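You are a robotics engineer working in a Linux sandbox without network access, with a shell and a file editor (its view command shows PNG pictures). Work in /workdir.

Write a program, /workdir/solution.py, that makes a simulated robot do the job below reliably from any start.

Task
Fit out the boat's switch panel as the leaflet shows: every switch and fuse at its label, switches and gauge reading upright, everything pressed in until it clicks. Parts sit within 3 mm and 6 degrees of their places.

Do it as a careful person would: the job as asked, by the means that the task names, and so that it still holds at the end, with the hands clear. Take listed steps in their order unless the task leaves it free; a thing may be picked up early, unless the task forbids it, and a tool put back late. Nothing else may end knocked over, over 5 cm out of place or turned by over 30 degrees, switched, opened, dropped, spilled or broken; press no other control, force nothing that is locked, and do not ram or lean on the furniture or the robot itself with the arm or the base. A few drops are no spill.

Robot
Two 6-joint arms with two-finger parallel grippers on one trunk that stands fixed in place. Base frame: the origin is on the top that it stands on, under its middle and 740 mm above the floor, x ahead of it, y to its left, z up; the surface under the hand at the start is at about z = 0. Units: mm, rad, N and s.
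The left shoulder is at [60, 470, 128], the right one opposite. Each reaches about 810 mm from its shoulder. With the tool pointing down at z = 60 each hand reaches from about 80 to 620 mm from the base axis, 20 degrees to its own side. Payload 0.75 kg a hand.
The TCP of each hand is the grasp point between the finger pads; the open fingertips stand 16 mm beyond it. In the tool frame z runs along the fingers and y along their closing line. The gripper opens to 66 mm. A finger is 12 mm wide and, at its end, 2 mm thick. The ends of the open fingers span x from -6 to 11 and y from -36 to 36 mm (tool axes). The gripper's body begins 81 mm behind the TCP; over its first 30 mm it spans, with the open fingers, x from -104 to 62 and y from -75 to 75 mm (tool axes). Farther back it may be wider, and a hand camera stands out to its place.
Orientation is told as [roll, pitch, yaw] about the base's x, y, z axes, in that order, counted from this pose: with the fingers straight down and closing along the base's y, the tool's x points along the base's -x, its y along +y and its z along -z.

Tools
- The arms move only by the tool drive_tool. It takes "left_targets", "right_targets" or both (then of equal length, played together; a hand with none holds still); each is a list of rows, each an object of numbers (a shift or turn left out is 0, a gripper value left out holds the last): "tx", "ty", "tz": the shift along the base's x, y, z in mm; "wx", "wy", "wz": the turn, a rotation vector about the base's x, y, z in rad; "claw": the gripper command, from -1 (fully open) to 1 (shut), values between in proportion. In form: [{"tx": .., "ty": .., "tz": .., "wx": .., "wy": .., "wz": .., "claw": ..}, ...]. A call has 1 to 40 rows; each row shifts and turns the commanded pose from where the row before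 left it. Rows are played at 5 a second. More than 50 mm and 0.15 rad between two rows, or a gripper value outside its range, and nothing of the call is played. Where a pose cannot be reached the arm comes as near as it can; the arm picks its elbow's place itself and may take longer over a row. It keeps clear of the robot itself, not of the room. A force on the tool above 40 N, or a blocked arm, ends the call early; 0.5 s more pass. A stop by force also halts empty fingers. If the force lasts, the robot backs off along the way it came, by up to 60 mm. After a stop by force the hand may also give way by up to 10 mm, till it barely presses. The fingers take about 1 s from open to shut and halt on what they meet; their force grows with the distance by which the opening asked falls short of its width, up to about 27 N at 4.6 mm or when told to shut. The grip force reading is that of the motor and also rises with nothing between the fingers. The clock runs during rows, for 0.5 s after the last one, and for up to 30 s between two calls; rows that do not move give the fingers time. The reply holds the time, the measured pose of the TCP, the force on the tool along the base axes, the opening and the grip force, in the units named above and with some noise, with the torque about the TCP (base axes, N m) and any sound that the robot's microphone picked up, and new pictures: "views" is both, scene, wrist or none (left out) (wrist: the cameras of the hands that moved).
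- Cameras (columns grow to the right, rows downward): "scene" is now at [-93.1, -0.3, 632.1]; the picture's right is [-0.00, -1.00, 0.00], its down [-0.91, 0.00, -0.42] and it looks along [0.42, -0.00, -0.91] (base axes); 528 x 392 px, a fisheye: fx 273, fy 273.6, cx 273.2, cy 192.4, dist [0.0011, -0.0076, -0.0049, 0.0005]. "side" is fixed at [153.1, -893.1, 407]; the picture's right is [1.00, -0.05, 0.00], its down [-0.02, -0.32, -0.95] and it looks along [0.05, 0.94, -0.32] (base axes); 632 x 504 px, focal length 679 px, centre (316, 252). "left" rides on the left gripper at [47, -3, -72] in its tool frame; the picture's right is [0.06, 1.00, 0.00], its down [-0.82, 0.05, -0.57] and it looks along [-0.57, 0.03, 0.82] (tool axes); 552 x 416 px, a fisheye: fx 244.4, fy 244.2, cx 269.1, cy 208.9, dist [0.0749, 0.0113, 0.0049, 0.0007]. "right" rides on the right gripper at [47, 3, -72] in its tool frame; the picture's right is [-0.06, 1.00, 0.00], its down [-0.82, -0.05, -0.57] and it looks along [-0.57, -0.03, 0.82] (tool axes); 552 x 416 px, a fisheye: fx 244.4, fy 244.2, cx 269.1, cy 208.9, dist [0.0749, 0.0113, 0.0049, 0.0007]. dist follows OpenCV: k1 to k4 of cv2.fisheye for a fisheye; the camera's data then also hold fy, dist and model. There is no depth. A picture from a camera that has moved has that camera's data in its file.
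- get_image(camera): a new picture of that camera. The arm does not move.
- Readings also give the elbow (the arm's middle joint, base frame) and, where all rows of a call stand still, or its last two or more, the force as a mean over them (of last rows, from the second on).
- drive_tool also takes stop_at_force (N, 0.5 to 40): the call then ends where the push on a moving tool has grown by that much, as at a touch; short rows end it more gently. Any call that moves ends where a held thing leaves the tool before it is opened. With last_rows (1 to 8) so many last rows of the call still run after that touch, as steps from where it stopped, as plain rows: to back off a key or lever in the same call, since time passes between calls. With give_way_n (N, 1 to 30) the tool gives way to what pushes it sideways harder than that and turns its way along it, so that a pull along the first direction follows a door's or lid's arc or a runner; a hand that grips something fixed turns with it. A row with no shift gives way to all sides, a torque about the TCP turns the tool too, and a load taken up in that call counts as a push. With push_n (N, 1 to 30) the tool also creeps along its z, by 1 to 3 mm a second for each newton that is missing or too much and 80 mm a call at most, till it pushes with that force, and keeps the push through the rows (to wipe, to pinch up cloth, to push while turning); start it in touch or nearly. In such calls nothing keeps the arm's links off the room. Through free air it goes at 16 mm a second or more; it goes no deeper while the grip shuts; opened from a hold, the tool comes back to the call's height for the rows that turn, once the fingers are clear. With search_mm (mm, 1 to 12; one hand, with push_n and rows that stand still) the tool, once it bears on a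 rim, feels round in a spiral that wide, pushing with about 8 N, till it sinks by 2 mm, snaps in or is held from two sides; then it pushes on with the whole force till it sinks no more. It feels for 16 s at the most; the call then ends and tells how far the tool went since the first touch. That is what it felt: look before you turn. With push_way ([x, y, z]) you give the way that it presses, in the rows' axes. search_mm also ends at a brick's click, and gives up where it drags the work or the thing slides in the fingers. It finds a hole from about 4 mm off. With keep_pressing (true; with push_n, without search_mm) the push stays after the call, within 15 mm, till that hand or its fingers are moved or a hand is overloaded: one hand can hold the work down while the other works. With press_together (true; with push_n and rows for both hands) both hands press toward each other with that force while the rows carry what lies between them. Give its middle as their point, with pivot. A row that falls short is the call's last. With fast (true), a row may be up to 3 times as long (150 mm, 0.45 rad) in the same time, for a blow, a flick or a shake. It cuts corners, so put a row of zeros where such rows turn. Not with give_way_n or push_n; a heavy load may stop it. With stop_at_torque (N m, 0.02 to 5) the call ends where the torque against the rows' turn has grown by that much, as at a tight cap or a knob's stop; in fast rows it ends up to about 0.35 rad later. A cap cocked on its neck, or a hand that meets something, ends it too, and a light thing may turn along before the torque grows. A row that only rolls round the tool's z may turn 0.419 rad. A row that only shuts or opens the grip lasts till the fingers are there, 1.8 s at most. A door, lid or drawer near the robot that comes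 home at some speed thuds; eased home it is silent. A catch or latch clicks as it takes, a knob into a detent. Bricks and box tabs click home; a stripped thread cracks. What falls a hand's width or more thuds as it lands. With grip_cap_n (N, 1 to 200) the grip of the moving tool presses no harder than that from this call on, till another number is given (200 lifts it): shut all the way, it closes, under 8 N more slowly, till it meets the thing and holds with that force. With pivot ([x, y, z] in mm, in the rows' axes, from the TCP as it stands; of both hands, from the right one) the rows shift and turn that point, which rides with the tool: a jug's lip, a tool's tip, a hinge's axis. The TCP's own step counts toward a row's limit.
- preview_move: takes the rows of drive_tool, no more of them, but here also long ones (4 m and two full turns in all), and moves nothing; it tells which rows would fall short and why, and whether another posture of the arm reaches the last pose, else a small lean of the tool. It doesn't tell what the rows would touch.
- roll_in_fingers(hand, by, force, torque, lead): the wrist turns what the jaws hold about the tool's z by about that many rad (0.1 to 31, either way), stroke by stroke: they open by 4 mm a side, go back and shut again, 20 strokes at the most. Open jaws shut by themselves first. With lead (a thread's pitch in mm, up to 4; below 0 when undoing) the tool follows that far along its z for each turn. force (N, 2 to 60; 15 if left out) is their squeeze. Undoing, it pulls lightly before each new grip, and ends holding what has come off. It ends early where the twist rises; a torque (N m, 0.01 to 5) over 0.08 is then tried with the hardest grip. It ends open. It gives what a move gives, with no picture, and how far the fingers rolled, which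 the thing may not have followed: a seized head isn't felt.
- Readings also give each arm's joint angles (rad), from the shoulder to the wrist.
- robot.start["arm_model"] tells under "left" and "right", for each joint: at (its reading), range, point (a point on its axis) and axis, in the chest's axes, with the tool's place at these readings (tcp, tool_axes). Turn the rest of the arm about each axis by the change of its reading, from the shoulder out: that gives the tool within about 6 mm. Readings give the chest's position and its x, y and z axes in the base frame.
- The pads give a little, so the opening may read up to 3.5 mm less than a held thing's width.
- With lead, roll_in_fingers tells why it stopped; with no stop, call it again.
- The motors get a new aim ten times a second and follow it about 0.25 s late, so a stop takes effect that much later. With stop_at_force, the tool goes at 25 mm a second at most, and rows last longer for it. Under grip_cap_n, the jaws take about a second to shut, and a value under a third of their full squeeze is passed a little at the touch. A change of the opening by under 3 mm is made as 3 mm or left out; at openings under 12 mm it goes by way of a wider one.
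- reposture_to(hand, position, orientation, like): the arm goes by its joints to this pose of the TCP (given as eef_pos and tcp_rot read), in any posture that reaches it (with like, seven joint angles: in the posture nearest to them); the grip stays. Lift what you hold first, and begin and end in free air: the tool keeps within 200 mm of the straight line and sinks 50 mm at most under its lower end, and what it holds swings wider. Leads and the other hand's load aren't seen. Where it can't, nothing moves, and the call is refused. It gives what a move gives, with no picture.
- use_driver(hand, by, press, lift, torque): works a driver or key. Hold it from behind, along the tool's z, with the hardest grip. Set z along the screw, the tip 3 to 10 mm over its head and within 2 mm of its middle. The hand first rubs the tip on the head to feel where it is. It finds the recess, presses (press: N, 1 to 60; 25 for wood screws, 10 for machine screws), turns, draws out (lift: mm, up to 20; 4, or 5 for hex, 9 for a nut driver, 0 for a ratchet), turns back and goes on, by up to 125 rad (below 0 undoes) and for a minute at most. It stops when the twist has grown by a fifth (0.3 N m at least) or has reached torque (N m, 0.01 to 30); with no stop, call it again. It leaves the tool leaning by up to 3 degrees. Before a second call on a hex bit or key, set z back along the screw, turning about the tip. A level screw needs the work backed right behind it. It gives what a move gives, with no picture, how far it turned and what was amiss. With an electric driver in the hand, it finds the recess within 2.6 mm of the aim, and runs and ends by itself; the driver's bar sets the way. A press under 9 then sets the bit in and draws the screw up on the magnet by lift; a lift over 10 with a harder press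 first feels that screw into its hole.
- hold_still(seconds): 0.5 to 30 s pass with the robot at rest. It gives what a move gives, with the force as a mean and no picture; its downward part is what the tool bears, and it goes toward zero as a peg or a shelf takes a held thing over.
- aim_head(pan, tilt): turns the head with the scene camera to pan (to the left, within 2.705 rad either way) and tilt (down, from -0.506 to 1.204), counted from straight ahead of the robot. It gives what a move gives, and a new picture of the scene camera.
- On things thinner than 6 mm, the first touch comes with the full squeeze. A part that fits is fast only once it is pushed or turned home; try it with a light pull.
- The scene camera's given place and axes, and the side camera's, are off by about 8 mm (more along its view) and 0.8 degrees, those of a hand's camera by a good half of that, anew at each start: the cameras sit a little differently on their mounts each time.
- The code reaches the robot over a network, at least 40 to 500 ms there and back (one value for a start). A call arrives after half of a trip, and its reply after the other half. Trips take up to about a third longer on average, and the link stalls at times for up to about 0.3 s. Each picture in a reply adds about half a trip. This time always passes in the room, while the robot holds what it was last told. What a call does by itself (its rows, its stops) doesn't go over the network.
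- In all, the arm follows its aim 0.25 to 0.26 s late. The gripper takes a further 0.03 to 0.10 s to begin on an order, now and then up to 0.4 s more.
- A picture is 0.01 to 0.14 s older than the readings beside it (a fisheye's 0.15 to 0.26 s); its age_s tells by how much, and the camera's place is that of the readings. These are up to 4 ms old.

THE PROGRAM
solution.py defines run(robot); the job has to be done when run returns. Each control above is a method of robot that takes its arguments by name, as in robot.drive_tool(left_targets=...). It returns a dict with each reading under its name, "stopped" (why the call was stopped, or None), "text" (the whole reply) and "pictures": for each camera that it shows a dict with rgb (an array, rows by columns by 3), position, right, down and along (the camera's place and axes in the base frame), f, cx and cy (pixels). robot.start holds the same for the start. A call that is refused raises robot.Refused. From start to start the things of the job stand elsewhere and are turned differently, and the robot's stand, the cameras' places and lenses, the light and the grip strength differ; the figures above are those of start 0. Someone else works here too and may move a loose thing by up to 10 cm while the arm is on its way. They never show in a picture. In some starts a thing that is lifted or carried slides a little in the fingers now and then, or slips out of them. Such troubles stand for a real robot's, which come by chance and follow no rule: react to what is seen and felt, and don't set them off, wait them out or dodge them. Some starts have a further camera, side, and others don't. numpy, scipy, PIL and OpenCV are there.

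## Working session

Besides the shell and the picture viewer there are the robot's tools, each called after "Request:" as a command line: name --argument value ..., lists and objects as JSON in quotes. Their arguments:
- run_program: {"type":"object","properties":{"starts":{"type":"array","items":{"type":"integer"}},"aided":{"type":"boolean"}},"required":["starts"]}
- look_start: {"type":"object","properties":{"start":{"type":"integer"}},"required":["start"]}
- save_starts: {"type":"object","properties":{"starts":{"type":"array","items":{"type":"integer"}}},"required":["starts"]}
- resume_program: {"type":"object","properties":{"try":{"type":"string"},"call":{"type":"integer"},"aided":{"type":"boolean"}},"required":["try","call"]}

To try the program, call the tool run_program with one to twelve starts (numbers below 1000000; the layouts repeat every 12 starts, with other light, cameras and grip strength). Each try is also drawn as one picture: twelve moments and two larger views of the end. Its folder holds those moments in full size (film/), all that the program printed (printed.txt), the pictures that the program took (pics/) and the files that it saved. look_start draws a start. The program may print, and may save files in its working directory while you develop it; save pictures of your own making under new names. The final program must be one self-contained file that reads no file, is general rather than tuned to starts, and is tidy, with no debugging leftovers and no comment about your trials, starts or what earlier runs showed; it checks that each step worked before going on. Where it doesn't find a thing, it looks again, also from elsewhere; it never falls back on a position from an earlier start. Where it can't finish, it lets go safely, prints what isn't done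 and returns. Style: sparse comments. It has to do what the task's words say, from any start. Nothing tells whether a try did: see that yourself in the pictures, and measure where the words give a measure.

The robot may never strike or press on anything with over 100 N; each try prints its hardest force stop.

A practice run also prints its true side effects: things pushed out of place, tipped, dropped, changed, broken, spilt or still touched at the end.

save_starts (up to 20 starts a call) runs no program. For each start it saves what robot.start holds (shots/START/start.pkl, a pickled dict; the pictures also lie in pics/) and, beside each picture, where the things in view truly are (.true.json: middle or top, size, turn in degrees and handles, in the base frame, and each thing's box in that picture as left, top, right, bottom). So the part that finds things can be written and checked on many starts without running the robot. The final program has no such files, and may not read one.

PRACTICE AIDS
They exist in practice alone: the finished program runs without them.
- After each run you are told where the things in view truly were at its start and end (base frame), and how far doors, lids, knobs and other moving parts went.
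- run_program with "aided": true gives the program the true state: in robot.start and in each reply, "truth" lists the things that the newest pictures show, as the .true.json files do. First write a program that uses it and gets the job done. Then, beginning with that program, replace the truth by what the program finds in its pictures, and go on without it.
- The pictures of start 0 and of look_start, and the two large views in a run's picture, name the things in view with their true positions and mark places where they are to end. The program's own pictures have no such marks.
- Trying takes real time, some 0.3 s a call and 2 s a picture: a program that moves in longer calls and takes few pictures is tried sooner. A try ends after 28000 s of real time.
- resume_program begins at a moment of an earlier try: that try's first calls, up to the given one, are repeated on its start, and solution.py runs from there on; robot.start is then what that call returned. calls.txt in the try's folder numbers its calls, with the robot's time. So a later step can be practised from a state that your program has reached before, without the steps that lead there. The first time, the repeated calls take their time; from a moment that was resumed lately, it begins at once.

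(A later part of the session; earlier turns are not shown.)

```bash
cd /workdir && cat src/e_arm.py src/c_models.py
```

```text
# ---------------------------------------------------------------- moving an arm

MOUNTS = {"left": pose_of([48.5, -3.4, -71.5, -0.4885, -0.4617, 1.4589]),
          "right": pose_of([48.7, 3.0, -72.3, -0.4666, -0.4979, 1.5727])}
ROW = ("tx", "ty", "tz", "wx", "wy", "wz")
STIFFNESS = np.array([43, 260, 250, 10, 37, 10]) * 1e3  # N mm per rad
JOINTS = np.arange(6)


class Arm:
    """Poses are where the tool truly is: the joints' readings plus their calibrated offsets."""

    def __init__(self, robot, hand):
        self.robot, self.hand = robot, hand
        self.links = Links(robot.start, hand)
        self.offsets, self.mount, self.other, self.clicked = np.zeros(6), MOUNTS[hand], None, False
        self.lags = np.array([[-0.5, -26, -17, 0, 0, -0.5], [0.5, -2, -5, 0, 3.5, 0.5]]) * 1e-3  # turning back, forth
        self.vague, self.reach = np.ones((2, 6)), 390.0
        self.part = self.width = None  # what it holds, and the fingers' gap on it
        self.hold = self.settled = None  # that part's pose in the tool's frame: now, and as it came to rest there
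        self.side = np.sign(self.links.shoulder[1])
        self.home = flat(250, 430 * self.side, -0.3 * self.side, 200) @ DOWN
        self.note(robot.start)
        self.aim, self.astray = self.reading, True
        self.sync()

    def sync(self):
        """In free air, makes the commanded pose a known one again."""
        if self.astray:
            aim, position, orientation = self.reading, self.reply[self.hand + "_eef_pos"], self.reply[self.hand + "_tcp_rot"]
            with contextlib.suppress(self.robot.Refused):
                self.note(self.robot.reposture_to(hand=self.hand, position=position, orientation=orientation))
                self.aim, self.astray = aim, False

    def note(self, reply):
        rot = Rotation.from_euler("xyz", reply[self.hand + "_tcp_rot"]).as_matrix()
        self.reading = frame(rot, reply[self.hand + "_eef_pos"]) @ DOWN
        at, q = self.reading[:3, 3], self.links.joints(self.reading)
        q += np.clip(np.delete(reply[self.hand + "_joint angles"], 2) - q, -0.004, 0.004) / 2
        self.angles = q + np.linalg.pinv(self.links.jacobian(q, at)[:3]) @ (at - self.links.tool(q)[:3, 3])
        self.opening = reply[self.hand + "_grip_width"]
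        self.force = np.array(reply.get(self.hand + "_mean force", reply[self.hand + "_ft_force"]))
        for sound in re.findall("snap|pop", str(reply.get("heard"))):
            self.clicked = sound == "snap"
        self.reply = reply

    @property
    def pose(self):
        return self.links.tool(self.angles + self.offsets)

    @property
    def camera(self):
        return self.pose @ self.mount

    def parked(self):
        return np.linalg.norm(self.pose[:3, 3] - self.home[:3, 3]) < 45

    def fingers(self):
        return finger_model(self.opening), inverse(self.mount)

    def drive(self, aims=(), opening=None, rest=1, look=False, **options):
        """Plays commanded joint angles as rows. Returns the picture if one is asked for."""
        rows = []
        for aim in map(self.links.tool, aims):
            move = between(self.aim, aim)
            n = 1 + int(max(np.linalg.norm(move[:3]) / 48, np.linalg.norm(move[3:]) / 0.145))
            rows += [dict(zip(ROW, (move / n).tolist()))] * n
            self.aim = aim
        rows += [{}] * rest
        if opening is not None:
            rows = [dict(row, claw=float(np.clip(1 - opening / 33, -1, 1))) for row in rows]
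        while rows:
            part, rows = rows[:40], rows[40:]
            self.note(self.robot.drive_tool(**{self.hand + "_targets": part}, **options,
                                            views="wrist" if look and not rows else "none"))
            if self.reply["stopped"]:
                self.aim, self.astray = self.links.tool(self.angles + self.lags.mean(0)), True
                break
        if look:
            return Picture(self.reply["pictures"][self.hand]) if self.hand in self.reply["pictures"] else self.look()

    def look(self):
        return self.drive(look=True)

    def learn(self, moved):
        """Takes in how far the joints that have just turned freely came to rest from their commands."""
        side, sure = (moved > 0).astype(int), np.abs(moved) > 0.003
        gain = sure * self.vague[side, JOINTS] / (1 + self.vague[side, JOINTS])
        news = gain * np.clip(self.links.joints(self.aim) - self.angles - self.lags[side, JOINTS], -0.01, 0.01)
        alike = np.array([1, 0, 0.2, 1, 1, 1])
        self.lags[side, JOINTS] += news
        self.lags[1 - side, JOINTS] += alike * news
        band, scale = self.lags[1] - self.lags[0], self.reach / 390
        plausible = np.clip(band, (0, 0.016 * scale, 0.008, 0, 0, 0), (1, 0.04 * scale, 0.026, 1, 1, 1))
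        self.lags[1 - side, JOINTS] += sure * (2 * side - 1) * (band - plausible)
        self.vague[side, JOINTS] *= 1 - gain
        self.vague[1 - side, JOINTS] *= 1 - alike * gain
        self.vague += 0.01

    def follow(self, poses, free=True, **options):
        """Moves through true poses, each joint led by the lag that friction gives it."""
        first = last = self.angles
        lag, aims, way = self.links.joints(self.aim) - first, [], np.zeros(6)
        for pose in poses:
            q = self.links.joints(pose) - self.offsets
            share, reach = np.clip(np.abs(q - last) / 0.002, 0, 1), np.linalg.norm((pose[:3, 3] - self.links.shoulder)[:2])
            self.lags[0, 1] -= 7e-5 * (reach - self.reach)  # the farther out, the harder the shoulder lifts
            self.reach = reach
            lag = lag + share * (np.where(q > last, self.lags[1], self.lags[0]) - lag)
            way = (q - last) + way * (way * (q - last) > 0)
            aims.append(q + lag)
            last = q
        picture = self.drive(aims, **options)
        self.vague = np.minimum(self.vague + 3 * np.abs(last - first).max(), 1.5)
        if free and not self.reply["stopped"]:
            self.learn(way * (np.abs(way) > 0.012))
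        return picture

    def go(self, goal, step=25.0, **options):
        return self.follow(line(self.pose, goal, step), **options)

    def allows(self, poses):
        """Asks the robot whether it can follow these poses."""
        last, rows = self.aim, []
        for pose in poses[::-(1 + len(poses) // 40)][::-1]:
            aim = self.links.tool(self.links.joints(pose) - self.offsets)
            rows.append(dict(zip(ROW, between(last, aim).tolist())))
            last = aim
        try:
            return "every row is in reach" in self.robot.preview_move(**{self.hand + "_targets": rows})["text"]
        except self.robot.Refused:
            return False

    def reaches(self, pose, above=65):
        """Whether it can come down on a pose. While the other arm is in the way, the robot cannot tell."""
        way = sweep(self, raised(self.pose, 120), shift(z=above) @ pose) + [shift(z=z) @ pose for z in (above / 2, -8)]
        return not self.other.parked() or self.allows(way)

    def relax(self, **options):
        """Takes the strain out of the joints, so that they do not creep."""
        return self.drive([self.angles + self.lags.mean(0)], **options)

    def step(self, change, **options):
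        """Turns joints by small angles. As they stick, the light ones take a run-up and the shoulder lifts first."""
        before, rest, wanted = self.angles, self.lags.mean(0), self.angles + change
        short = (change != 0) & (np.abs(change) < 0.008)
        way = np.where(short & np.isin(JOINTS, (1, 2)), 1, np.sign(change))
        run_up = short * way * np.array([0.005, 0.006, 0.006, 0.009, 0.009, 0.009]) + short * (way != np.sign(change)) * -change
        lag = np.where(way == 0, rest, self.lags[(way > 0).astype(int), JOINTS])
        back = before - run_up + np.where(short, self.lags[(way < 0).astype(int), JOINTS], rest)
        self.drive([back, back] * int(short.any()) + [wanted + lag], **options)
        if not self.reply["stopped"]:
            self.learn(np.where(short, way, change))

    def settle(self, goal, within=1.0, tries=6):
        """Closes in on a nearby pose, to within so many mm at the fingertips."""
        wanted = self.links.joints(goal) - self.offsets
        for attempt in range(tries + 1):
            error = wanted - self.angles
            slopes = self.links.jacobian(self.angles, apply(self.pose, (0, 0, 25))) * np.repeat([1, 60], 3)[:, None]
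            miss, shares = np.linalg.norm(slopes @ error), np.abs(error) * np.linalg.norm(slopes, axis=0)
            if miss < within or attempt == tries or self.reply["stopped"]:
                return miss
            self.step(error * (shares > min(0.6 * within, 0.7 * shares.max())))

    def trim(self, point, target, within=0.25, tries=12):
        """Aims the wrist so that lowering the shoulder alone brings a point of the tool onto a target."""
        for attempt in range(tries + 1):
            at = apply(self.pose, point)
            slopes = self.links.jacobian(self.angles + self.offsets, at)[:3]
            change = np.zeros(6)
            change[[1, 3, 4]] = np.linalg.solve(slopes[:, [1, 3, 4]], target - at)
            change[1] = 0
            off = np.abs(change) * np.linalg.norm(slopes[:2], axis=0)
            wrong = off > within * (1 + attempt / tries)
            if not wrong.any() or attempt == tries or self.reply["stopped"]:
                return np.linalg.norm(off)
            self.step(change * wrong)

    def dip(self, depth, beyond=0.0):
        """Lowers the hand by the shoulder alone, by so many mm and an angle beyond."""
        lever = -self.links.jacobian(self.angles, self.pose[:3, 3])[2, 1]
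        q, change = self.angles + self.lags.mean(0), depth / lever + beyond
        q[1] = self.angles[1] + self.lags[1, 1]
        self.drive([q + (JOINTS == 1) * change * share for share in (0.6, 0.85, 1)])

    def bear(self, pose, point, forces, **options):
        """Holds a pose while a point of the tool exerts one force after the other."""
        q = self.links.joints(pose) - self.offsets
        strains = np.asarray(forces) @ self.links.jacobian(q, apply(self.links.tool(q), point))[:3] / STIFFNESS
        lags = self.lags.mean(0) + np.clip(strains / 0.004, -1, 1) * (self.lags[1] - self.lags[0]) / 2
        self.drive(q + lags + strains, **options)


class Calibration:
    """The panel's place, the joints' offsets and the cameras' mounts that best explain the views of the panel."""

    def __init__(self, arms, panel):
        self.arms, self.guess, self.panel, self.views = arms, panel, panel, []
        self.mounts = [arm.mount for arm in arms]
        each = [0.025, 0.008, 0.008, 0.05, 0.04, 0.05, 0.3, 0.2, 0.4, 0.002, 0.0025, 0.001]
        self.prior = np.linalg.inv(spread(12, 12, 0.15, 0.0005, 0.0005, 0.025, *each * len(arms)))
        self.state, self.covariance = np.zeros(len(self.prior)), np.linalg.inv(self.prior)

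    def slopes(self, arm, angles):
        """The camera's pose, and how each unknown moves it against the panel."""
        k, into = 6 + 12 * self.arms.index(arm), adjoint(inverse(self.panel))
        tool = arm.links.tool(angles + arm.offsets)
        slopes = np.zeros((6, len(self.state)))
        slopes[:, :6] = -np.eye(6)
        slopes[:, k:k + 6] = into @ arm.links.jacobian(angles + arm.offsets, np.zeros(3))
        slopes[:, k + 6:k + 12] = into @ adjoint(tool)
        return tool @ arm.mount, slopes

    def doubt(self, arm):
        slopes = self.slopes(arm, arm.angles)[1]
        return slopes @ self.covariance @ slopes.T

    def add(self, arm, fit):
        to_tool = adjoint(inverse(fit.pose) @ inverse(arm.mount))
        noise = 3 * np.linalg.inv(fit.information + 1e-6 * np.eye(6))
        noise += to_tool @ spread(0.2, 0.2, 0.2, 0.001, 0.001, 0.001) @ to_tool.T
        self.views.append((arm, arm.angles, fit.pose, np.linalg.inv(noise)))
        for step in range(3):
            normal, pull = self.prior.copy(), -self.prior @ self.state
            for viewer, angles, seen, weight in self.views:
                camera, slopes = self.slopes(viewer, angles)
                error = vector_of(inverse(self.panel) @ camera @ seen)
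                if step:
                    weight = weight / (1 + error @ weight @ error / 25)
                normal += slopes.T @ weight @ slopes
                pull -= slopes.T @ weight @ error
            self.covariance = np.linalg.inv(normal)
            self.state += self.covariance @ pull
            self.panel = self.guess @ pose_of(self.state[:6])
            for each, mount, own in zip(self.arms, self.mounts, self.state[6:].reshape(-1, 12)):
                each.offsets, each.mount = own[:6].copy(), pose_of(own[6:]) @ mount

# ---------------------------------------------------------------- the things, measured in mm

TABLE = (160, 152, 132)
BLACK = (38, 38, 39)
DARK = (46, 46, 46)
WOOD = (144, 117, 84)
PLATE_Z = 48.0
COLUMNS = -113.0 + 42.0 * np.arange(5)
SWITCHES = {"red": (160, 54, 52), "white": (208, 210, 206), "blue": (50, 80, 145), "green": (56, 122, 70),
            "yellow": (185, 154, 43)}
FUSES = {"orange": (178, 113, 42), "purple": (102, 64, 136), "red": (155, 50, 45), "yellow": (180, 155, 38),
         "blue": (55, 105, 170)}
DIAL, RUBBER = (218, 219, 216), (126, 40, 36)
LABELS = {"orange": (166, 111, 37), "purple": (98, 64, 133), "red": (158, 51, 49), "yellow": (171, 148, 33),
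          "blue": (59, 112, 178)}


def panel_model():
    """Origin in the middle of the plate's face, x along its writing."""
    solids, holes = [], [disc(29.2, -3, 0, (62, 64, 66), (107, y)) for y in (29, -29)]
    for x, colour in zip(COLUMNS, LABELS.values()):
        holes.append(box(22, 38.2, -4, 1, BLACK, (x, 10), weight=0))
        solids.append(box(29.1, 49.1, 0, 1.45, (44, 44, 45), (x, 10), side=(35, 35, 35),
                          holes=[box(22, 38.2, -3.1, 1.45, (40, 40, 40), (x, 10))]))
        solids.append(box(27.1, 13.1, 0, 10.1, (43, 43, 43), (x, -32), side=(32, 32, 32),
                          holes=[box(20.4, 6.6, 7, 10.1, (32, 32, 32), (x, -32)),
                                 box(16.3, 2.6, 1, 7, (8, 8, 8), (x, -32))]))
        solids.append(box(30.05, 13.15, -0.02, 0.02, colour, (x, -49.5), corner=2))
    solids.append(box(292, 119.6, -3, 0, (73, 77, 82), side=(85, 88, 92), holes=holes))
    solids += [box(15, 120, 6 - PLATE_Z, -3, (140, 112, 78), (x, 0), side=(110, 85, 55), weight=0) for x in (-141, 141)]
    solids.append(box(290, 112, -PLATE_Z, 6.1 - PLATE_Z, (72, 60, 43), weight=0))
    solids.append(box(320, 128, -PLATE_Z, 6 - PLATE_Z, (124, 106, 77), side=(130, 108, 75), weight=0))
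    return solids


def finger_model(opening):
    solids = []
    for side in (1, -1):
        def put(points):
            return (np.array(points, float) + (0, opening / 2, 0)) * (1, side, 1)

        ring = circle(20, 0, (17, -52), 10)[:, [0, 2, 1]]
        solids += [Solid(put([[9.05, -0.18, 16], [-1.55, -0.18, 16], [-1.55, -0.08, 16], [9.05, -0.08, 16]]),
                         put([[22, 7.24, -56], [-27.7, 7.24, -56], [-27.7, 35.6, -56], [22, 35.6, -56]]), BLACK),
                   Solid(put(ring + (0, 6.5, 0)), put(ring + (0, 32, 0)), BLACK, weight=0),
                   Solid(put(oblong(46, 22, -56, (-3, 18))), put(oblong(46, 22, -95, (-3, 18))), BLACK, weight=0)]
    return solids


def rounded(x, y, z0, z1, corner, bevel, colour):
    return [box(x, y, z0, z1 - bevel, colour, corner=corner),
            Solid(oblong(x, y, z1 - bevel, corner=corner), oblong(x - 2 * bevel, y - 2 * bevel, z1, corner=corner - bevel), colour)]


def lettering(x, y, z, colour, at=(0, 0)):
    return box(x, y, z - 0.02, z + 0.02, np.add(colour, 8), at, weight=0)


def switch_model(colour):
    return [box(20, 35.6, 0, 22.3, DARK), box(23.9, 43.9, 22.3, 24, DARK, corner=1),
            *rounded(22.2, 39, 24.6, 35.4, 2.8, 2.4, colour), lettering(18, 8, 35.4, colour),
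            lettering(12, 6, 35.4, colour, (0, 12.6)), lettering(12, 6, 35.4, colour, (0, -12.6))]


def fuse_model(colour):
    blades = [box(5.2, 0.8, 0, 7, (130, 128, 124), (x, 0), weight=0) for x in (-4.7, 4.7)]
    return [*rounded(19.2, 5.2, 7, 19, 1.4, 0.9, colour), lettering(7.5, 5.2, 19, colour), *blades]


def gauge_model():
    return [disc(28.1, 0, 24, DARK), disc(35.7, 24, 33.9, (125, 128, 135), side=(160, 155, 145), weight=0),
            disc(30.1, 33.9, 34, DIAL, n=48)]


def dial_model():
    """The gauge's face with its hub, needle, ticks and word."""
    marks = [disc(3, 34, 34.1, (50, 50, 50), (0, -1.6)), box(13.6, 3, 34, 34.1, (135, 135, 135), (0, -8.2))]
    for k in range(9):
        inner = 0 if k == 8 else 10.3 if k % 2 else 9
        place = flat(0, -1.6, np.radians(30 + 15 * k))
        bar = (apply(place, oblong(12.8 - inner, 0.8, z, (6.4 + inner / 2, 0))) for z in (34, 34.1))
        marks.append(Solid(*bar, (150, 75, 70) if k > 5 else (70, 70, 70)))
    return gauge_model() + marks


def outlet_model():
    return [disc(28.3, 0, 30, (55, 55, 56)), disc(35.9, 30, 38.7, (55, 55, 56), holes=[disc(21.8, 10, 38.7, (22, 22, 22))])]


def cap_model(colour):
    return [disc(19.3, 0, 7.8, colour), disc(29.9, 7.8, 10, colour), disc(13.3, 10, 22.2, colour)]


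PANEL = panel_model()
POLE = [disc(92, 0, 50, (115, 118, 122), n=16), disc(72, 50, 90, (55, 58, 66), n=8),
        Solid(circle(46, 90, (-8, 0), 12), circle(44, 560, (-152, 0), 12), (62, 65, 80))]
ARM_FOOT = [disc(215, 0, 22, BLACK, n=12), disc(125, 22, 150, BLACK, n=12), box(130, 110, 0, 60, BLACK, (-135, 0))]
LEANING = turn(x=1.1)
LEAFLET = [Solid(*(apply(LEANING, oblong(430, 312, z, (0, 152))) for z in (-2, 0)), (190, 187, 180))]
PRINT = [box(420, 302, -1, 0, (190, 187, 180)), box(275, 16, 0, 1, (120, 120, 120), (-58, 137))]
PRINT += [box(116, 48, 0, 1, (grey,) * 3, (x, y)) for x, y, grey in (
    (-134, 57, 70), (-2, 41, 125), (130, 47, 125), (-135, -89, 125), (-2, -75, 70), (133, -80, 60))]


def top_view(solids, half, step):
    x, y = np.meshgrid(np.arange(-half[0], half[0] + 1e-6, step / 2), np.arange(-half[1], half[1] + 1e-6, step / 2))
    above = shift(z=5000) @ turn(x=PI)
    rays = unit(apply(inverse(above), np.c_[x.ravel(), y.ravel(), 0 * x.ravel()]))
    colours = render([(solids, inverse(above))], rays, np.array([0, 0, -1.0]), TABLE)[1]
    return cv2.GaussianBlur(colours.reshape(*x.shape, 3).astype(np.float32), (0, 0), 1.2)[::2, ::2]


def plan_view(picture, camera, plane, half, step, hidden=()):
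    """The picture as it falls on the xy plane of a frame, and where that is valid."""
    x, y = np.meshgrid(np.arange(-half[0], half[0] + 1e-6, step), np.arange(-half[1], half[1] + 1e-6, step))
    points = apply(inverse(camera) @ plane, np.stack([x, y, 0 * x], -1))
    pixels = picture.project(points)
    valid = picture.shows(pixels)
    if hidden:
        valid[valid] = render(hidden, unit(points[valid]), np.zeros(3), TABLE)[2] < 0
    return picture.sample(pixels), valid


def match_from_above(picture, camera, solids, half, around, reach, yaws, step, hidden=()):
    """Score and pose of the best match of a model's top view within reach of a pose."""
    def features(image):
        grey = image.mean(2, keepdims=True)
        return np.concatenate([grey, 2.5 * (image - grey)], 2).astype(np.float32)

    template, best = features(top_view(solids, half, step)), (-1.0, around)
    reach = step * np.ceil(reach / step)
    for yaw in yaws:
        plane = around @ turn(z=yaw)
        view, valid = plan_view(picture, camera, plane, np.add(half, reach), step, hidden)
        if valid.sum() < 50:
            continue
        view[~valid] = np.median(view[valid], 0)
        _, score, _, at = cv2.minMaxLoc(cv2.matchTemplate(features(view), template, cv2.TM_CCOEFF_NORMED))
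        if score > best[0]:
            best = score, plane @ shift(at[0] * step - reach, at[1] * step - reach)
    return best


def find_panel(picture):
    args = picture, picture.pose, PANEL, (156, 66)
    score, pose = match_from_above(*args, shift(200, 0, PLATE_Z), 330, np.radians(np.arange(0, 360, 5)), 3.0)
    score, pose = match_from_above(*args, pose, 12, np.radians(np.arange(-4, 4.1, 1)), 1.5)
    return score, pose
```

```bash
cd /workdir && cat tr.py; python3 tr.py 031 | head -80; python3 tr.py 032 | head -50; ls runs | tail -30
```

```text
import sys,glob,re,collections
for d in sorted(glob.glob(f'/workdir/runs/{sys.argv[1]}*')):
    s=open(d+'/out.txt').read(); parts=s.split('\n== ')
    o=[]
    for p in parts[1:]:
        L=p.split('\n'); tr=collections.Counter(re.sub('the %s'%L[0],'it',l[14:]) for l in L if l.startswith('Trying'))
        h=sum(l.strip().startswith('hover') for l in L); pr=sum(l.strip().startswith('press') for l in L); st=sum('STOP' in l for l in L)
        if tr or h>2 or pr or st or 'seated True' not in p: o.append('%s[hov %d%s%s] %s%s'%(L[0],h,' press %d'%pr if pr else '',' stop %d'%st if st else '',dict(tr) if tr else '','' if 'seated True' in p else ' FAIL'))
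    print(d.split('/')[-1],[l for l in s.split('\n') if l.startswith(('Not fitted','The panel','Stopped','Traceback'))]); [print('   ',x) for x in o]
031_start100 ['Stopped: the next step has to wait for this one.', 'Not fitted: outlet, dust cap.']
    white switch[hov 1 press 3] 
    yellow switch[hov 1 press 3] 
    outlet[hov 0] {'it is not where it was.': 9} FAIL
    outlet[hov 0] {'it is not where it was.': 10} FAIL
031_start101 ['The panel is fitted out.']
    orange fuse[hov 10] {'it does not enter.': 1}
031_start102 ['The panel is fitted out.']
031_start103 ['The panel is fitted out.']
    green switch[hov 1] {'the fingers have missed it.': 1}
    yellow switch[hov 1] {'it is not where it was.': 1}
031_start104 ['The panel is fitted out.']
031_start105 ['The panel is fitted out.']
    red switch[hov 1 press 2] 
    white switch[hov 1 stop 1] 
    green switch[hov 3] 
031_start106 ['The panel is fitted out.']
    yellow switch[hov 1 press 2] 
    dust cap[hov 1 press 2] 
031_start107 ['The panel is fitted out.']
031_start108 ['The panel is fitted out.']
031_start109 ['The panel is fitted out.']
    outlet[hov 1 press 3] 
031_start111 ['The panel is fitted out.']
    purple fuse[hov 4] 
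032_start100 ['The panel is fitted out.']
032_start101 ['The panel is fitted out.']
032_start112 ['The panel is fitted out.']
    green switch[hov 1 press 3] 
032_start116 ['The panel is fitted out.']
    outlet[hov 1 press 3] 
032_start117 ['The panel is fitted out.']
032_start123 ['The panel is fitted out.']
    outlet[hov 1 press 2] 
028_start15
028_start16
028_start25
028_start26
029_start14
029_start19
029_start22
030_start14
030_start16
030_start19
030_start26
031_start100
031_start101
031_start102
031_start103
031_start104
031_start105
031_start106
031_start107
031_start108
031_start109
031_start111
032_start100
032_start101
032_start112
032_start116
032_start117
032_start123
033_start0
033_start5
```

```bash
cd /workdir && cat src/a_geom.py src/b_vision.py src/d_kin.py debug.py
```

```text
"""Fits out the boat's switch panel: switches, then fuses, then gauge, outlet and dust cap."""
import contextlib
import itertools
import re
from collections import namedtuple

import cv2
import numpy as np
from scipy.ndimage import convolve1d, gaussian_filter1d
from scipy.spatial.transform import Rotation

PI = np.pi
HANDS = ("left", "right")


class Trouble(Exception):
    """A step has not worked out."""


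# ---------------------------------------------------------------- poses (4 x 4, mm and rad)

def frame(rot=None, pos=(0, 0, 0)):
    m = np.eye(4)
    if rot is not None:
        m[:3, :3] = rot
    m[:3, 3] = pos
    return m


def shift(x=0.0, y=0.0, z=0.0):
    return frame(None, (x, y, z))


def turn(x=0.0, y=0.0, z=0.0):
    return frame(cv2.Rodrigues(np.array([x, y, z], float))[0])


def flat(x, y, yaw, z=0.0):
    return shift(x, y, z) @ turn(z=yaw)


def pose_of(v):
    return shift(*v[:3]) @ turn(*v[3:])


def vector_of(m):
    return np.r_[m[:3, 3], Rotation.from_matrix(m[:3, :3]).as_rotvec()]


def inverse(m):
    return frame(m[:3, :3].T, -m[:3, :3].T @ m[:3, 3])


def between(start, goal):
    """The shift and the turn, both in base axes, from one pose to another."""
    return np.r_[goal[:3, 3] - start[:3, 3], vector_of(goal @ inverse(start))[3:]]


def line(start, goal, step=25.0, angle=0.1):
    move = between(start, goal)
    n = 1 + int(max(np.linalg.norm(move[:3]) / step, np.linalg.norm(move[3:]) / angle))
    return [frame((turn(*move[3:] * s) @ start)[:3, :3], start[:3, 3] + move[:3] * s) for s in np.arange(1, n + 1) / n]


def apply(m, points):
    return np.asarray(points, float) @ m[:3, :3].T + m[:3, 3]


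def yaw_of(m):
    return np.arctan2(m[1, 0] - m[0, 1], m[0, 0] + m[1, 1])


def tilt_of(m):
    return np.arccos(np.clip(m[2, 2], -1, 1))


def wrap(angle, period=2 * PI):
    return (angle + period / 2) % period - period / 2


def unit(v):
    return v / (np.linalg.norm(v, axis=-1, keepdims=True) + 1e-12)


def adjoint(m):
    """Takes a small motion given in the frame m to the frame that m is given in."""
    rot, (x, y, z) = m[:3, :3], m[:3, 3]
    return np.block([[rot, np.array([[0, -z, y], [z, 0, -x], [-y, x, 0]]) @ rot], [np.zeros((3, 3)), rot]])


def spread(*sigmas):
    return np.diag(np.square(sigmas))


# ---------------------------------------------------------------- pictures and solid models

class Picture:
    def __init__(self, data):
        self.rgb = np.ascontiguousarray(data["rgb"])
        self.image = self.rgb.astype(np.float32)
        axes = np.array([data["right"], data["down"], data["along"]]).T
        self.pose = frame(Rotation.from_matrix(axes).as_matrix(), data["position"])
        self.focal = np.array([data["f"], data.get("fy", data["f"])])
        self.centre = np.array([data["cx"], data["cy"]])
        self.size = np.array(self.rgb.shape[1::-1])
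        self.angles = np.linspace(0, 1.45, 2000)
        if data.get("model") == "fisheye":
            self.radii = self.angles * np.polyval([*data["dist"][::-1], 1], self.angles ** 2)
        else:
            self.radii = np.tan(self.angles)

    def project(self, p):
        r = np.hypot(p[..., 0], p[..., 1]) + 1e-9
        radius = np.interp(np.arctan2(r, p[..., 2]), self.angles, self.radii, right=9.0)
        return p[..., :2] * (radius / r)[..., None] * self.focal + self.centre

    def rays(self, pixels):
        xy = (np.asarray(pixels, float) - self.centre) / self.focal
        r = np.hypot(xy[..., 0], xy[..., 1])[..., None] + 1e-9
        angle = np.interp(r, self.radii, self.angles)
        return np.concatenate([np.sin(angle) * xy / r, np.cos(angle)], -1)

    def shows(self, pixels, margin=4):
        within = np.all((pixels > margin) & (pixels < self.size - 1 - margin), -1)
        return within & (np.linalg.norm(pixels - self.size / 2, axis=-1) < 0.53 * self.size[0] - margin)

    def sample(self, pixels):
        p = pixels.astype(np.float32)
        return cv2.remap(self.image, p[..., 0], p[..., 1], cv2.INTER_CUBIC, borderMode=cv2.BORDER_REPLICATE)


class Solid:
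    """A convex body between two outlines, less its holes. Only bodies with a weight are tracked."""

    def __init__(self, low, high, colour, side=None, holes=(), weight=1.0):
        n = len(low)
        self.corners = np.vstack([low, high])
        self.middle = self.corners.mean(0)
        self.radius = np.linalg.norm(self.corners - self.middle, axis=1).max()
        after = np.roll(np.arange(n), -1)
        normals = [np.cross(low[n // 3] - low[0], low[2 * n // 3] - low[0]),
                   np.cross(high[n // 3] - high[0], high[2 * n // 3] - high[0]),
                   *np.cross(high[after] - low, high - low[after])]
        anchors = np.vstack([low[0], high[0], (low + high[after]) / 2])
        self.normals = unit(np.array(normals))
        self.normals *= np.sign(np.sum(self.normals * (anchors - self.middle), 1))[:, None]
        self.offsets = np.sum(self.normals * anchors, 1)
        self.colours = np.array([colour, colour] + [colour if side is None else side] * n, float)
        self.holes, self.weight = holes, weight
        i = np.arange(n)
        self.edges = np.vstack([np.c_[i, after, 0 * i, i + 2], np.c_[i + n, after + n, 0 * i + 1, i + 2],
                                np.c_[after, after + n, i + 2, after + 2]])
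        self.smooth = np.sum(self.normals[self.edges[:, 2]] * self.normals[self.edges[:, 3]], 1) > 0.7

    def span(self, eye, rays):
        slope = rays @ self.normals.T
        t = (self.offsets - self.normals @ eye) / np.where(np.abs(slope) < 1e-9, 1e-9, slope)
        front, back = np.where(slope < -1e-9, t, -1e9), np.where(slope < -1e-9, 1e9, t)
        return front.max(1), back.min(1), front.argmax(1), back.argmin(1)

    def cast(self, eye, rays, up):
        near, far, face, _ = self.span(eye, rays)
        colour, normal = self.colours[face], self.normals[face]
        for hole in self.holes:
            enter, leave, _, wall = hole.span(eye, rays)
            inside = (enter <= near + 1e-3) & (near < leave)
            near[inside], colour[inside] = leave[inside], hole.colours[wall[inside]]
            normal[inside] = -hole.normals[wall[inside]]
        near[(near >= far) | (near < 0)] = np.inf
        return near, colour * (0.62 + 0.38 * np.clip(normal @ up, -0.3, 1))[:, None]

    def outline(self, eye, spacing, hole=False):
        """Points on the edges that can show from the eye, and the edges' directions."""
        facing = (self.normals @ eye > self.offsets)[self.edges[:, 2:]]
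        chosen = np.where(self.smooth, facing[:, 0] != facing[:, 1], hole | facing.any(1))
        a, b = self.corners[self.edges[chosen, 0]], self.corners[self.edges[chosen, 1]]
        length = np.linalg.norm(b - a, axis=1)
        at = np.arange(spacing / 2, length.sum(), spacing)
        k = np.searchsorted(np.cumsum(length), at)
        part = (at - (np.cumsum(length) - length)[k]) / length[k]
        return a[k] + part[:, None] * (b - a)[k], unit(b - a)[k]


def oblong(x, y, z, at=(0, 0), corner=0.0):
    if corner:
        angles = (np.arange(4)[:, None] + np.linspace(0, 1, 4)).ravel() * PI / 2
        signs = np.repeat([[1, 1], [-1, 1], [-1, -1], [1, -1]], 4, 0)
        xy = signs * (x / 2 - corner, y / 2 - corner) + corner * np.c_[np.cos(angles), np.sin(angles)]
    else:
        xy = np.array([[1, 1], [-1, 1], [-1, -1], [1, -1]]) * (x / 2, y / 2)
    return np.c_[xy + at, np.full(len(xy), z)]


def circle(diameter, z, at=(0, 0), n=32):
    angles = np.arange(n) * 2 * PI / n
    radius = diameter / 2 * (1 + PI ** 2 / (3 * n * n))
    return np.c_[at[0] + radius * np.cos(angles), at[1] + radius * np.sin(angles), np.full(n, z)]


def box(x, y, z0, z1, colour, at=(0, 0), corner=0.0, **more):
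    return Solid(oblong(x, y, z0, at, corner), oblong(x, y, z1, at, corner), colour, **more)


def disc(diameter, z0, z1, colour, at=(0, 0), n=32, **more):
    return Solid(circle(diameter, z0, at, n), circle(diameter, z1, at, n), colour, **more)


def render(scene, rays, up, ground):
    """Depth, colour and number of the model that each ray meets. Poses are in the camera's frame."""
    depth, owner = np.full(len(rays), np.inf), np.full(len(rays), -1)
    colour = np.tile(np.asarray(ground, float), (len(rays), 1))
    for number, (solids, pose) in enumerate(scene):
        eye, local = inverse(pose)[:3, 3], rays @ pose[:3, :3]
        for solid in solids:
            to = solid.middle - eye
            reach = to @ to - solid.radius ** 2
            near = np.flatnonzero(local @ to > np.sqrt(reach)) if reach > 0 else np.arange(len(rays))
            if len(near):
                t, c = solid.cast(eye, local[near], up @ pose[:3, :3])
                first = t < depth[near]
                depth[near[first]], colour[near[first]], owner[near[first]] = t[first], c[first], number
    return depth, colour, owner


def tint(rgb):
    """What is left of a colour without its brightness."""
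    logs = np.log(np.asarray(rgb, np.float32) + 30)
    return logs - logs.mean(-1, keepdims=True)


class Edges:
    """Compares the picture with the model's expected look across each of its visible edges."""

    def __init__(self, picture, solids, pose, others, up, ground, reach, spacing=7.0):
        eye, scene = inverse(pose)[:3, 3], [(solids, pose), *others]
        found = [(np.zeros((0, 3)), np.zeros((0, 3)), np.zeros(0))]
        for solid in solids:
            for body in (solid, *solid.holes):
                if body.weight:
                    pixel = max(np.linalg.norm(body.middle - eye), 60) / picture.focal[0]
                    step = np.clip(body.radius / 9, 3.5 * pixel, spacing * pixel)
                    points, ways = body.outline(eye, step, body is not solid)
                    found.append((points, ways, np.full(len(points), body.weight)))
        points, ways, weight = (np.concatenate(x) for x in zip(*found))
        seen = apply(pose, points)
        keep = picture.shows(picture.project(seen), 6)
        keep[keep] = render(scene, unit(seen[keep]), up, ground)[0] > np.linalg.norm(seen[keep], axis=1) - 0.6
        points, ways, weight = points[keep], ways[keep], weight[keep]
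        self.picture, self.points, self.weight = picture, points, weight
        if len(points) == 0:
            return
        pixels = picture.project(apply(pose, points))
        along = unit(picture.project(apply(pose, points + 0.1 * ways)) - pixels)
        across = along[:, ::-1] * (1, -1)

        def line(half):
            return pixels[:, None] + np.arange(-half + 0.25, half, 0.5)[:, None] * across[:, None]

        colours = render(scene, picture.rays(line(6)).reshape(-1, 3), up, ground)[1].reshape(len(points), -1, 3)
        tints = tint(colours[:, 11:13])
        tinted = np.linalg.norm(tints[:, 1] - tints[:, 0], axis=1) > 0.27
        white = (colours[:, 11:13].min((1, 2)) > 90) & (np.ptp(unit(colours[:, 11:13]), axis=1).max(1) < 1e-4)
        shaded = ~tinted & (np.linalg.norm(tints, axis=2).min(1) > 0.35) | white  # such edges come and go with the light

        def features(rgb):
            return np.where(tinted[:, None, None], 130 * (tint(rgb) + 0.25 * np.log(rgb + 30).mean(2, keepdims=True)), rgb)

        middle = np.linalg.norm(np.diff(features(colours[:, 11:13]), axis=1)[:, 0], axis=1) * ~shaded
        blurred = gaussian_filter1d(colours ** 2.2, 1.35, 1, mode="nearest") ** (1 / 2.2)  # lenses blur light
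        model = np.diff(gaussian_filter1d(features(blurred), 1.2, 1, mode="nearest"), axis=1)[:, 4:-4]
        real = sum(picture.sample(line(reach + 4) + k * along[:, None]) for k in (-1.5, 0, 1.5)) / 3
        real = np.diff(gaussian_filter1d(features(np.maximum(real, 0)), 1.0, 1, mode="nearest"), axis=1)
        window = np.exp(-0.5 * (np.arange(-7, 8) / 3.6) ** 2)
        windows = np.lib.stride_tricks.sliding_window_view(real, 15, axis=1)
        overlap = np.einsum("nsck,nkc,k->ns", windows, model, window)
        energy = convolve1d(np.sum(real ** 2, 2), window, axis=1)[:, 7:-7]
        expected = np.sum(model ** 2, 2) @ window
        score = overlap / np.sqrt((energy + 0.15 * expected[:, None] + 8) * (expected[:, None] + 1e-6))
        score *= np.minimum(1, 1.6 * np.sqrt((expected[:, None] + 8) / (energy + 8))) ** 0.5
        keep = middle > 18
        self.points, self.pixels, self.across = points[keep], pixels[keep], across[keep]
        self.weight = (weight * np.minimum(1, middle / 90))[keep]
        self.score, self.overlap, self.reach = score[keep], overlap[keep], reach

    def offsets(self, pose):
        return np.sum((self.picture.project(apply(pose, self.points)) - self.pixels) * self.across, 1)

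    def match(self, pose, width):
        """For each edge point: how far off the nearest good match lies, and how good it is."""
        now, steps = self.offsets(pose), np.arange(-self.reach, self.reach + 0.25, 0.5)
        peak = np.zeros(self.score.shape, bool)
        peak[:, 1:-1] = (self.overlap[:, 1:-1] >= self.overlap[:, 2:]) & (self.overlap[:, 1:-1] > self.overlap[:, :-2])
        good = peak * np.clip((self.score - 0.4) / 0.4, 0, 1)
        k = np.clip((good / (1 + ((steps - now[:, None]) / width) ** 2)).argmax(1), 1, len(steps) - 2)
        rows = np.arange(len(k))
        a, b, c = (self.overlap[rows, k + j] for j in (-1, 0, 1))
        return steps[k] + 0.25 * np.clip((c - a) / (2 * b - a - c + 1e-9), -1, 1) - now, good[rows, k]


class Fit:
    """A model's pose in the camera's frame, from a guess and its covariance (in the model's frame)."""

    def __init__(self, picture, solids, guess, covariance, others=(), up=None, ground=(165, 160, 140),
                 reaches=(8, 4, 3), start=None):
        up = guess[:3, 2] if up is None else up
        prior = np.linalg.inv(covariance)
        self.pose, self.quality, self.support = guess if start is None else start, 0.0, 0.0
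        self.information = np.zeros((6, 6))
        for reach in reaches:
            edges = Edges(picture, solids, self.pose, others, up, ground, reach, 4.0 + reach * 0.6)
            if len(edges.points) < 5:
                self.quality = self.support = 0.0
                return
            base = edges.offsets(self.pose)
            slopes = np.array([(edges.offsets(self.pose @ pose_of(d)) - base) / d.sum()
                               for d in np.diag([0.05] * 3 + [0.001] * 3)]).T
            for width in np.geomspace(reach * 0.6, max(0.7, reach * 0.2), 5):
                error, good = edges.match(self.pose, width)
                weight = edges.weight * good / (1 + (error / width) ** 2) ** 2
                self.information = (slopes.T * weight) @ slopes / max(width, 0.8) ** 2
                pull = (slopes.T * weight) @ error / max(width, 0.8) ** 2
                pull += prior @ vector_of(inverse(self.pose) @ guess)
                self.pose = self.pose @ pose_of(np.linalg.solve(self.information + prior, pull))
        error, good = edges.match(self.pose, 1.0)
        self.edges, self.error, self.weight = edges, error, weight
        self.support = np.sum(edges.weight * good * (np.abs(error) < 1.2))
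        self.quality = self.support / edges.weight.sum()
        self.covariance = np.linalg.inv(self.information + prior)


# ---------------------------------------------------------------- an arm's geometry

DOWN = turn(y=PI)


class Links:
    """Joints: waist, shoulder, elbow, forearm roll, wrist pitch, wrist roll; all turn right-handed."""

    def __init__(self, start, hand):
        model = start["arm_model"][hand]
        points = np.array(model["point"]) + start["chest position"]
        self.shoulder = points[1]
        upper = points[3] - points[1]
        self.upper, self.fore = np.linalg.norm(upper), np.linalg.norm(points[5] - points[3])
        self.hand = np.linalg.norm(np.add(model["tcp"], start["chest position"]) - points[5])
        out = np.cross(model["axis"][1], (0, 0, 1))
        self.crank = np.arctan2(upper @ out, upper[2]) - model["at"][1]
        self.limits = np.delete(np.array(model["range"]), 2, 0)

    def frames(self, q):
        waist = frame(None, self.shoulder) @ turn(z=q[0])
        shoulder = waist @ turn(y=q[1])
        elbow = shoulder @ shift(self.upper * np.sin(self.crank), 0, self.upper * np.cos(self.crank)) @ turn(y=q[2])
        forearm = elbow @ shift(z=self.fore) @ turn(z=q[3])
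        wrist = forearm @ turn(y=q[4])
        return waist, shoulder, elbow, forearm, wrist, wrist @ turn(z=q[5]) @ shift(z=self.hand)

    def tool(self, q):
        return self.frames(q)[-1]

    def jacobian(self, q, at):
        """Per joint, the motion in base axes of a point that rides with the tool."""
        frames = self.frames(q)
        axes = np.array([f[:3, k] for f, k in zip(frames, (2, 1, 1, 2, 1, 2))])
        return np.vstack([np.cross(axes, [at - f[:3, 3] for f in frames]).T, axes.T])

    def joints(self, tool):
        """The posture for a tool pose; where that is too far off, the arm stretched toward it."""
        x, y, z = tool[:3, 3] - self.hand * tool[:3, 2] - self.shoulder
        span = np.sqrt(x * x + y * y + z * z)
        bend = np.arccos(np.clip((span ** 2 - self.upper ** 2 - self.fore ** 2) / (2 * self.upper * self.fore), -1, 1))
        lean = np.arctan2(np.hypot(x, y), z) - np.arctan2(self.fore * np.sin(bend), self.upper + self.fore * np.cos(bend))
        waist = np.arctan2(y, x)
        rest = (turn(z=waist) @ turn(y=lean + bend))[:3, :3].T @ tool[:3, :3]
        return np.array([waist, lean - self.crank, bend + self.crank, np.arctan2(rest[1, 2], rest[0, 2]),
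                         np.arccos(np.clip(rest[2, 2], -1, 1)), np.arctan2(rest[2, 1], -rest[2, 0])])

    def slack(self, tool):
        """How far, in rad, a pose lies from the joints' ends and from the stretched arm or wrist."""
        q = self.joints(tool)
        return min((q - self.limits[:, 0]).min(), (self.limits[:, 1] - q).min(), q[2] - self.crank - 0.3, q[4] - 0.15)

import pickle,sys,time,traceback
np.set_printoptions(precision=1,suppress=True,linewidth=200)
DEG=np.array([1,1,1,57.3,57.3,57.3]); KEPT=[]; TRACE=[]; import re,collections; ODD=collections.defaultdict(list)
def log(*a): print(*[('%.2f'%x if isinstance(x,float) else ' '.join(str(x).split())) for x in a],flush=True)
def keep(tag,a,part,reply,cam,room):
    if tag in('held','pre','sits') and reply.get('truth'):
        X=a.pose@a.hold if tag=='held' else part.pose
        for t in reply['truth']:
            if X is not None and t['name'].replace('rocker ','').endswith(part.name): log('   TRUE',tag,(t['centre']-apply(X,part.centre))@(a.pose[:3,:3] if tag=='held' else np.eye(3)),'tilt',t['tilt'],round(np.degrees(tilt_of(X))),'yaw',round(wrap(t['yaw']-np.degrees(yaw_of(X)),180)))
    if cam in reply['pictures']: KEPT.append(dict(tag=tag,cam=cam,time=reply['time'],pic=reply['pictures'][cam],truth=reply.get('truth'),part=part and part.name,tool=a and a.pose,mount=a and a.mount,opening=a and a.opening,hold=a.hold if a and a.part else None,panel=room.panel,stand=room.stand.pose,leaflet=room.leaflet,poses={p.name:p.pose for p in room.parts}))
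_note=Arm.note
def note(self,reply):
    _note(self,reply)
    st=[f.name for f in traceback.extract_stack(limit=7)[:-2]]
    TRACE.append(dict(time=reply['time'],hand=self.hand,by=st,aim=self.links.joints(self.aim) if hasattr(self,'aim') else None,q=self.angles,lags=self.lags.copy(),force=self.force,opening=self.opening,pose=self.pose,stopped=reply.get('stopped')))
    if reply.get('heard'): log('   ***',reply['heard'],reply['time'])
    for l in reply.get('text','').split('\n'):
        if len(TRACE)>4 and not reply.get('truth'): ODD[re.sub('[-0-9.]+','#',l)[:300]].append(round(reply['time']))
    if reply.get('stopped'): log('   STOP',reply['stopped'],reply['time'])
Arm.note=note
_run=run
def run(robot):
    t0=time.process_time()
    with open('out.txt','w') as sys.stdout:
        try: _run(robot)
        except Exception: traceback.print_exc(file=sys.stdout); sys.__stdout__.write('CRASH\n')
        finally: pickle.dump(KEPT,open('log.pkl','wb')); pickle.dump(TRACE,open('trace.pkl','wb')); [print('ODD',len(v),v[:8],k) for k,v in ODD.items() if len(v)<50]; print('cpu',round(time.process_time()-t0))
    sys.stdout=sys.__stdout__
```

```bash
cd /workdir && for d in runs/02[5-9]* runs/03[0-2]*; do awk -v d=$d '/^== /{p=$0} /SLID|LOOSE/{print d,p,$0}' $d/out.txt; done | cut -c1-170 | head -60; cat runs/03[0-2]*/out.txt | grep "  hold" | awk '{for(i=1;i<=NF;i++) if($i=="q") print $(i+1)}' | sort -n | head -20 | tr '\n' ' '; echo; cat runs/03[0-2]*/out.txt | grep "^pre" | awk '{print $2}' | sort -n | head -60 | tr '\n' ' '; cat runs/03[0-2]*/out.txt | grep -c "^pre"
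```

```text
runs/029_start14 == purple fuse hold SLID q 0.85 like 0.00 merit 3.03 [-1.1 0.3 3.5 -0. -0.5 0.3]
runs/029_start14 == dust cap hold SLID q 0.85 like 0.00 merit 3.80 [-0.7 0. 2.2 -0.1 -0.6 -0. ]
runs/029_start19 == yellow switch hold SLID q 0.71 like 0.88 merit 5.56 [-0.9 -0.1 2.1 -0.1 0. -0.1]
runs/029_start19 == dust cap hold SLID q 0.87 like 0.00 merit 3.77 [-0.5 -0. 2.2 -0. -1. -0.1]
runs/029_start22 == dust cap hold SLID q 0.90 like 0.00 merit 3.92 [0.4 0.1 2.5 0. 0.1 0. ]
runs/030_start14 == white switch hold SLID 4.2 q 0.80 like 0.92 merit 6.57 [ 0. -0.1 0.2 0.1 0.5 0. ]
runs/030_start19 == red fuse hold LOOSE q 0.74 like 0.62 merit 4.82 [-2.6 0.3 0.2 0.4 -0.2 -0.7]
runs/031_start100 == yellow switch hold SLID 2.8 q 0.63 like 0.38 merit 4.92 [-0.9 0. 0.1 0. 1.2 -0. ]
runs/031_start103 == orange fuse hold LOOSE q 0.54 like 0.51 merit 3.93 [ 0.1 -0.2 -0.7 0.2 -3.9 -0.5]
runs/031_start104 == yellow switch hold SLID 3.2 q 0.76 like 0.71 merit 6.08 [-0.5 0. 0.1 -0.3 0.4 0.1]
runs/031_start107 == orange fuse hold LOOSE q 0.58 like 0.33 merit 3.75 [-0.1 -0.3 -0.5 -0.1 -3.9 -0.2]
runs/031_start108 == orange fuse hold LOOSE q 0.57 like 0.47 merit 3.99 [-0.2 0.1 -0.3 -0.1 -2.7 0.2]
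runs/032_start100 == green switch hold SLID 2.8 q 0.75 like 0.86 merit 6.09 [ 0. 0. 0.3 0.1 0.1 -0. ]
runs/032_start100 == yellow switch hold LOOSE q 0.52 like 0.91 merit 6.21 [-0.2 -0. 0.5 0. -0.2 0.4]
runs/032_start116 == blue switch hold SLID 3.8 q 0.77 like 0.86 merit 6.37 [-0.2 -0.1 0.1 0.3 0.4 -0.2]
runs/032_start117 == dust cap hold LOOSE q 0.88 like 0.56 merit 5.29 [-0.9 0. 3. -0.4 -3.5 -0.1]

0.00 0.00 0.00 0.02 0.02 0.03 0.03 0.04 0.05 0.05 0.06 0.06 0.06 0.06 0.07 0.08 0.12 0.17 0.21 0.28 0.39 0.43 0.55 0.55 0.56 0.56 0.61 0.62 0.63 0.63 0.63 0.64 0.65 0.65 0.65 0.66 0.66 0.66 0.66 0.66 0.67 0.67 0.67 0.68 0.68 0.68 0.68 0.68 0.69 0.69 0.69 0.69 0.69 0.70 0.70 0.70 0.70 0.70 0.70 0.70 633
```

```bash
cd /workdir && cat sec.sh; ./sec.sh 031_start103 "green switch" | cut -c1-200 | head -50; ./sec.sh 033_start0 outlet | cut -c1-200 | head -60
```

```text
#!/bin/bash
# sec.sh run part [filter]
awk -v p="== $2" '$0==p{f=1;next} /^== /{f=0} f' /workdir/runs/$1/out.txt | grep -v "${3:-^search$}" | cut -c1-170
plan left 0 0.20 53 True True [225. -55. 28.] 0
pre 0.80 [-0.1 -0.2 -0. 0. -0.1 -0.7]
marks 0.6938026 0.00
plan left 0 0.20 53 True True [225. -55. 28.] 0
pre 0.80 [ 0.2 -0. -0.4 0.1 -0.1 0.1]
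marks 0.6681004 0.00
grip 40.60 [ 0.4 -0.3 0.8 -0.2 -0.2 0.7]
Trying again: the fingers have missed the green switch.
overview 0.82
stand 0.54
plan left 0 0.20 53 True True [225. -55. 28.] 0
pre 0.82 [ 1.4 0.9 -0. 0. -0.1 -0.5]
marks 0.7250458 0.00
plan left 0 0.20 53 True True [225. -55. 28.] 0
pre 0.80 [-0. -0.1 -0.1 0.1 -0. 0.2]
marks 0.65491897 0.00
grip 37.70 [-1. -0.3 -0.6 0.2 -0.2 0.2]
hold firm q 0.60 like 0.87 merit 6.08 [-0.2 -0. -0. 0. -0. -0. ]
panel q 0.76 sup 413 [ 0.1 0.2 -0.3 0.2 0.1 0.1]
hold firm q 0.66 like 0.64 merit 5.28 [-0.2 0. -0.1 -0. 0.1 -0. ]
 hover [ 0.2 -0.4 23. -0.1 -0.6 -0. ] 2
 dip [-0. -0.3 16.4 -0.4 -0.3 0.1] 0
 deep [ 0. -0.3 3.1 0. -0.3 0.1] 5
 push [ 0 0 -6] [ 0.1 -0.4 1.2 0.2 0. -0. ] 5
 push [ 0 0 -10] [ 0.1 -0.2 1.1 0.4 0.1 -0.1] 13
 push [ 0 0 -14] [ 0.1 -0.1 1.1 0.8 0.1 -0.3] 18
 push [ 0 0 -18] [ 0.1 0. 1. 0.9 0.1 -0.3] 19
*** snap 486.70
 push [ 0 0 -22] [-0.1 0.8 -0.1 1.5 0.4 -0.5] 23
panel q 0.79 sup 476 [ 0.5 -0. -0.2 0. -0. 0.1]
sits q 0.72 rate 0.46 marks 0.50 [ 0.3 -0.1 0.4 0. 0.2 -0.2]
seated True True
plan right 15 0.00 49.90 True True [ 186.6 -147.2 18. ] 0
pre 0.96 [-0.5 -0.6 0.1 -0. -0. 0. ]
TRUE pre [-2.5 -0.2 1. ] tilt 0 0 yaw 79
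plan right 15 0.00 49.90 True True [ 186.6 -147.2 18. ] 0
pre 0.96 [ 0.1 0.3 0.1 -0. -0.1 0. ]
TRUE pre [-2.5 -0.5 0.9] tilt 0 0 yaw 79
grip 35.00 [-0.5 0.9 -0.5 0. -0.3 -0.3]
hold firm q 0.69 like 0.77 merit 6.06 [-0. 0. 0. 0.3 -0.1 0.1]
TRUE held [ 2.3 0.3 -0.9] tilt 0 1 yaw 79
DROP at [ 229.7 -286.2 58.1]
Trying again: the outlet has slipped out.
overview 0.71
stand 0.52
search outlet 0.86
plan right 105 0.00 49.90 True True [ 186.6 -147.2 18. ] 0
pre 0.71 [-8.1 12.4 0. 0. -0.1 -0. ]
TRUE pre [-0.1 -5.2 13.6] tilt 0 0 yaw -37
plan right 195 0.00 49.90 True True [ 186.6 -147.2 18. ] 0
pre 0.62 [-4.8 -8.1 0.1 -0. -0. 0. ]
TRUE pre [ 4.7 2.8 13.6] tilt 0 0 yaw -37
plan right 165 0.00 49.90 True True [ 186.6 -147.2 18. ] 0
pre 0.60 [ 0. 4.8 0.1 -0.1 -0. 0. ]
TRUE pre [ 4.7 -2. 13.5] tilt 0 0 yaw -37
plan right 150 0.00 49.90 True True [ 186.6 -147.2 18. ] 0
pre 0.60 [ 1.3 0.8 0. -0. -0. 0. ]
TRUE pre [ 3.4 -2.8 13.5] tilt 0 0 yaw -37
grip 32.70 [-0.1 -0.4 -0.4 -0. 0.1 -0.3]
hold firm q 0.19 like 0.09 merit 2.86 [ 1. 0.2 0. -0. -0.6 0. ]
hold loose q 0.13 like 0.42 merit 3.30 [ -1.6 0.1 -3.8 0. -10.2 0. ]
TRUE held [ 3.6 1. -13.5] tilt 0 0 yaw -38
panel q 0.89 sup 314 [-0.2 -0.1 0.2 0. 0. 0.1]
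hold firm q 0.17 like 0.58 merit 4.11 [ 0.6 0.1 0. 0.1 -0.1 0. ]
hold loose q 0.26 like 0.46 merit 4.28 [ 1.3 -0.2 -2.4 -1.4 6.9 -0. ]
TRUE held [ 3.2 -0.4 -12.9] tilt 6 6 yaw -38
 hover [-1.4 -0.7 38.1 -6.1 0.4 -2.1] -4
 dip [ 1. 0.2 24.5 -5.5 -1.7 -2.4] 1
 deep [-4.6 -2.9 10. -0.7 1. 0. ] 19
 push [ 0 0 -6] [-0.3 -1.2 8.9 -0.2 -0.1 -0.3] 7
 push [ 0 0 -10] [ 0. -1. 8.7 -0.2 -0.1 -0.2] 16
 push [ 0 0 -14] [ 2. -0.3 7. 0. -0.4 -0.2] 20
 push [ 0 0 -18] [ 2.2 -0.2 6.8 0. -0.4 -0.2] 25
 push [ 0 0 -22] [ 2.7 0. 6.3 0.1 -0.6 -0.2] 27
panel q 0.89 sup 357 [ 0.5 -0.3 0.4 0.2 -0. 0. ]
sits q 0.23 rate -0.02 marks 0.00 [-0.4 1.2 -0.6 -2.2 -0.8 -0. ]
seated False False
Trying again: the outlet is not in its seat.
overview 0.69
stand 0.63
search outlet 0.00
search outlet 0.10
search outlet 0.45
plan right 180 -0.50 49.90 False True [ 60. -140. 0.] 0
pre 0.00 False
TRUE pre [253. 217.4 43.5] tilt 56 84 yaw -50
Trying again: the outlet is not where it was.
overview 0.69
stand 0.63
search outlet 0.00
search outlet 0.16
search outlet 0.00
```

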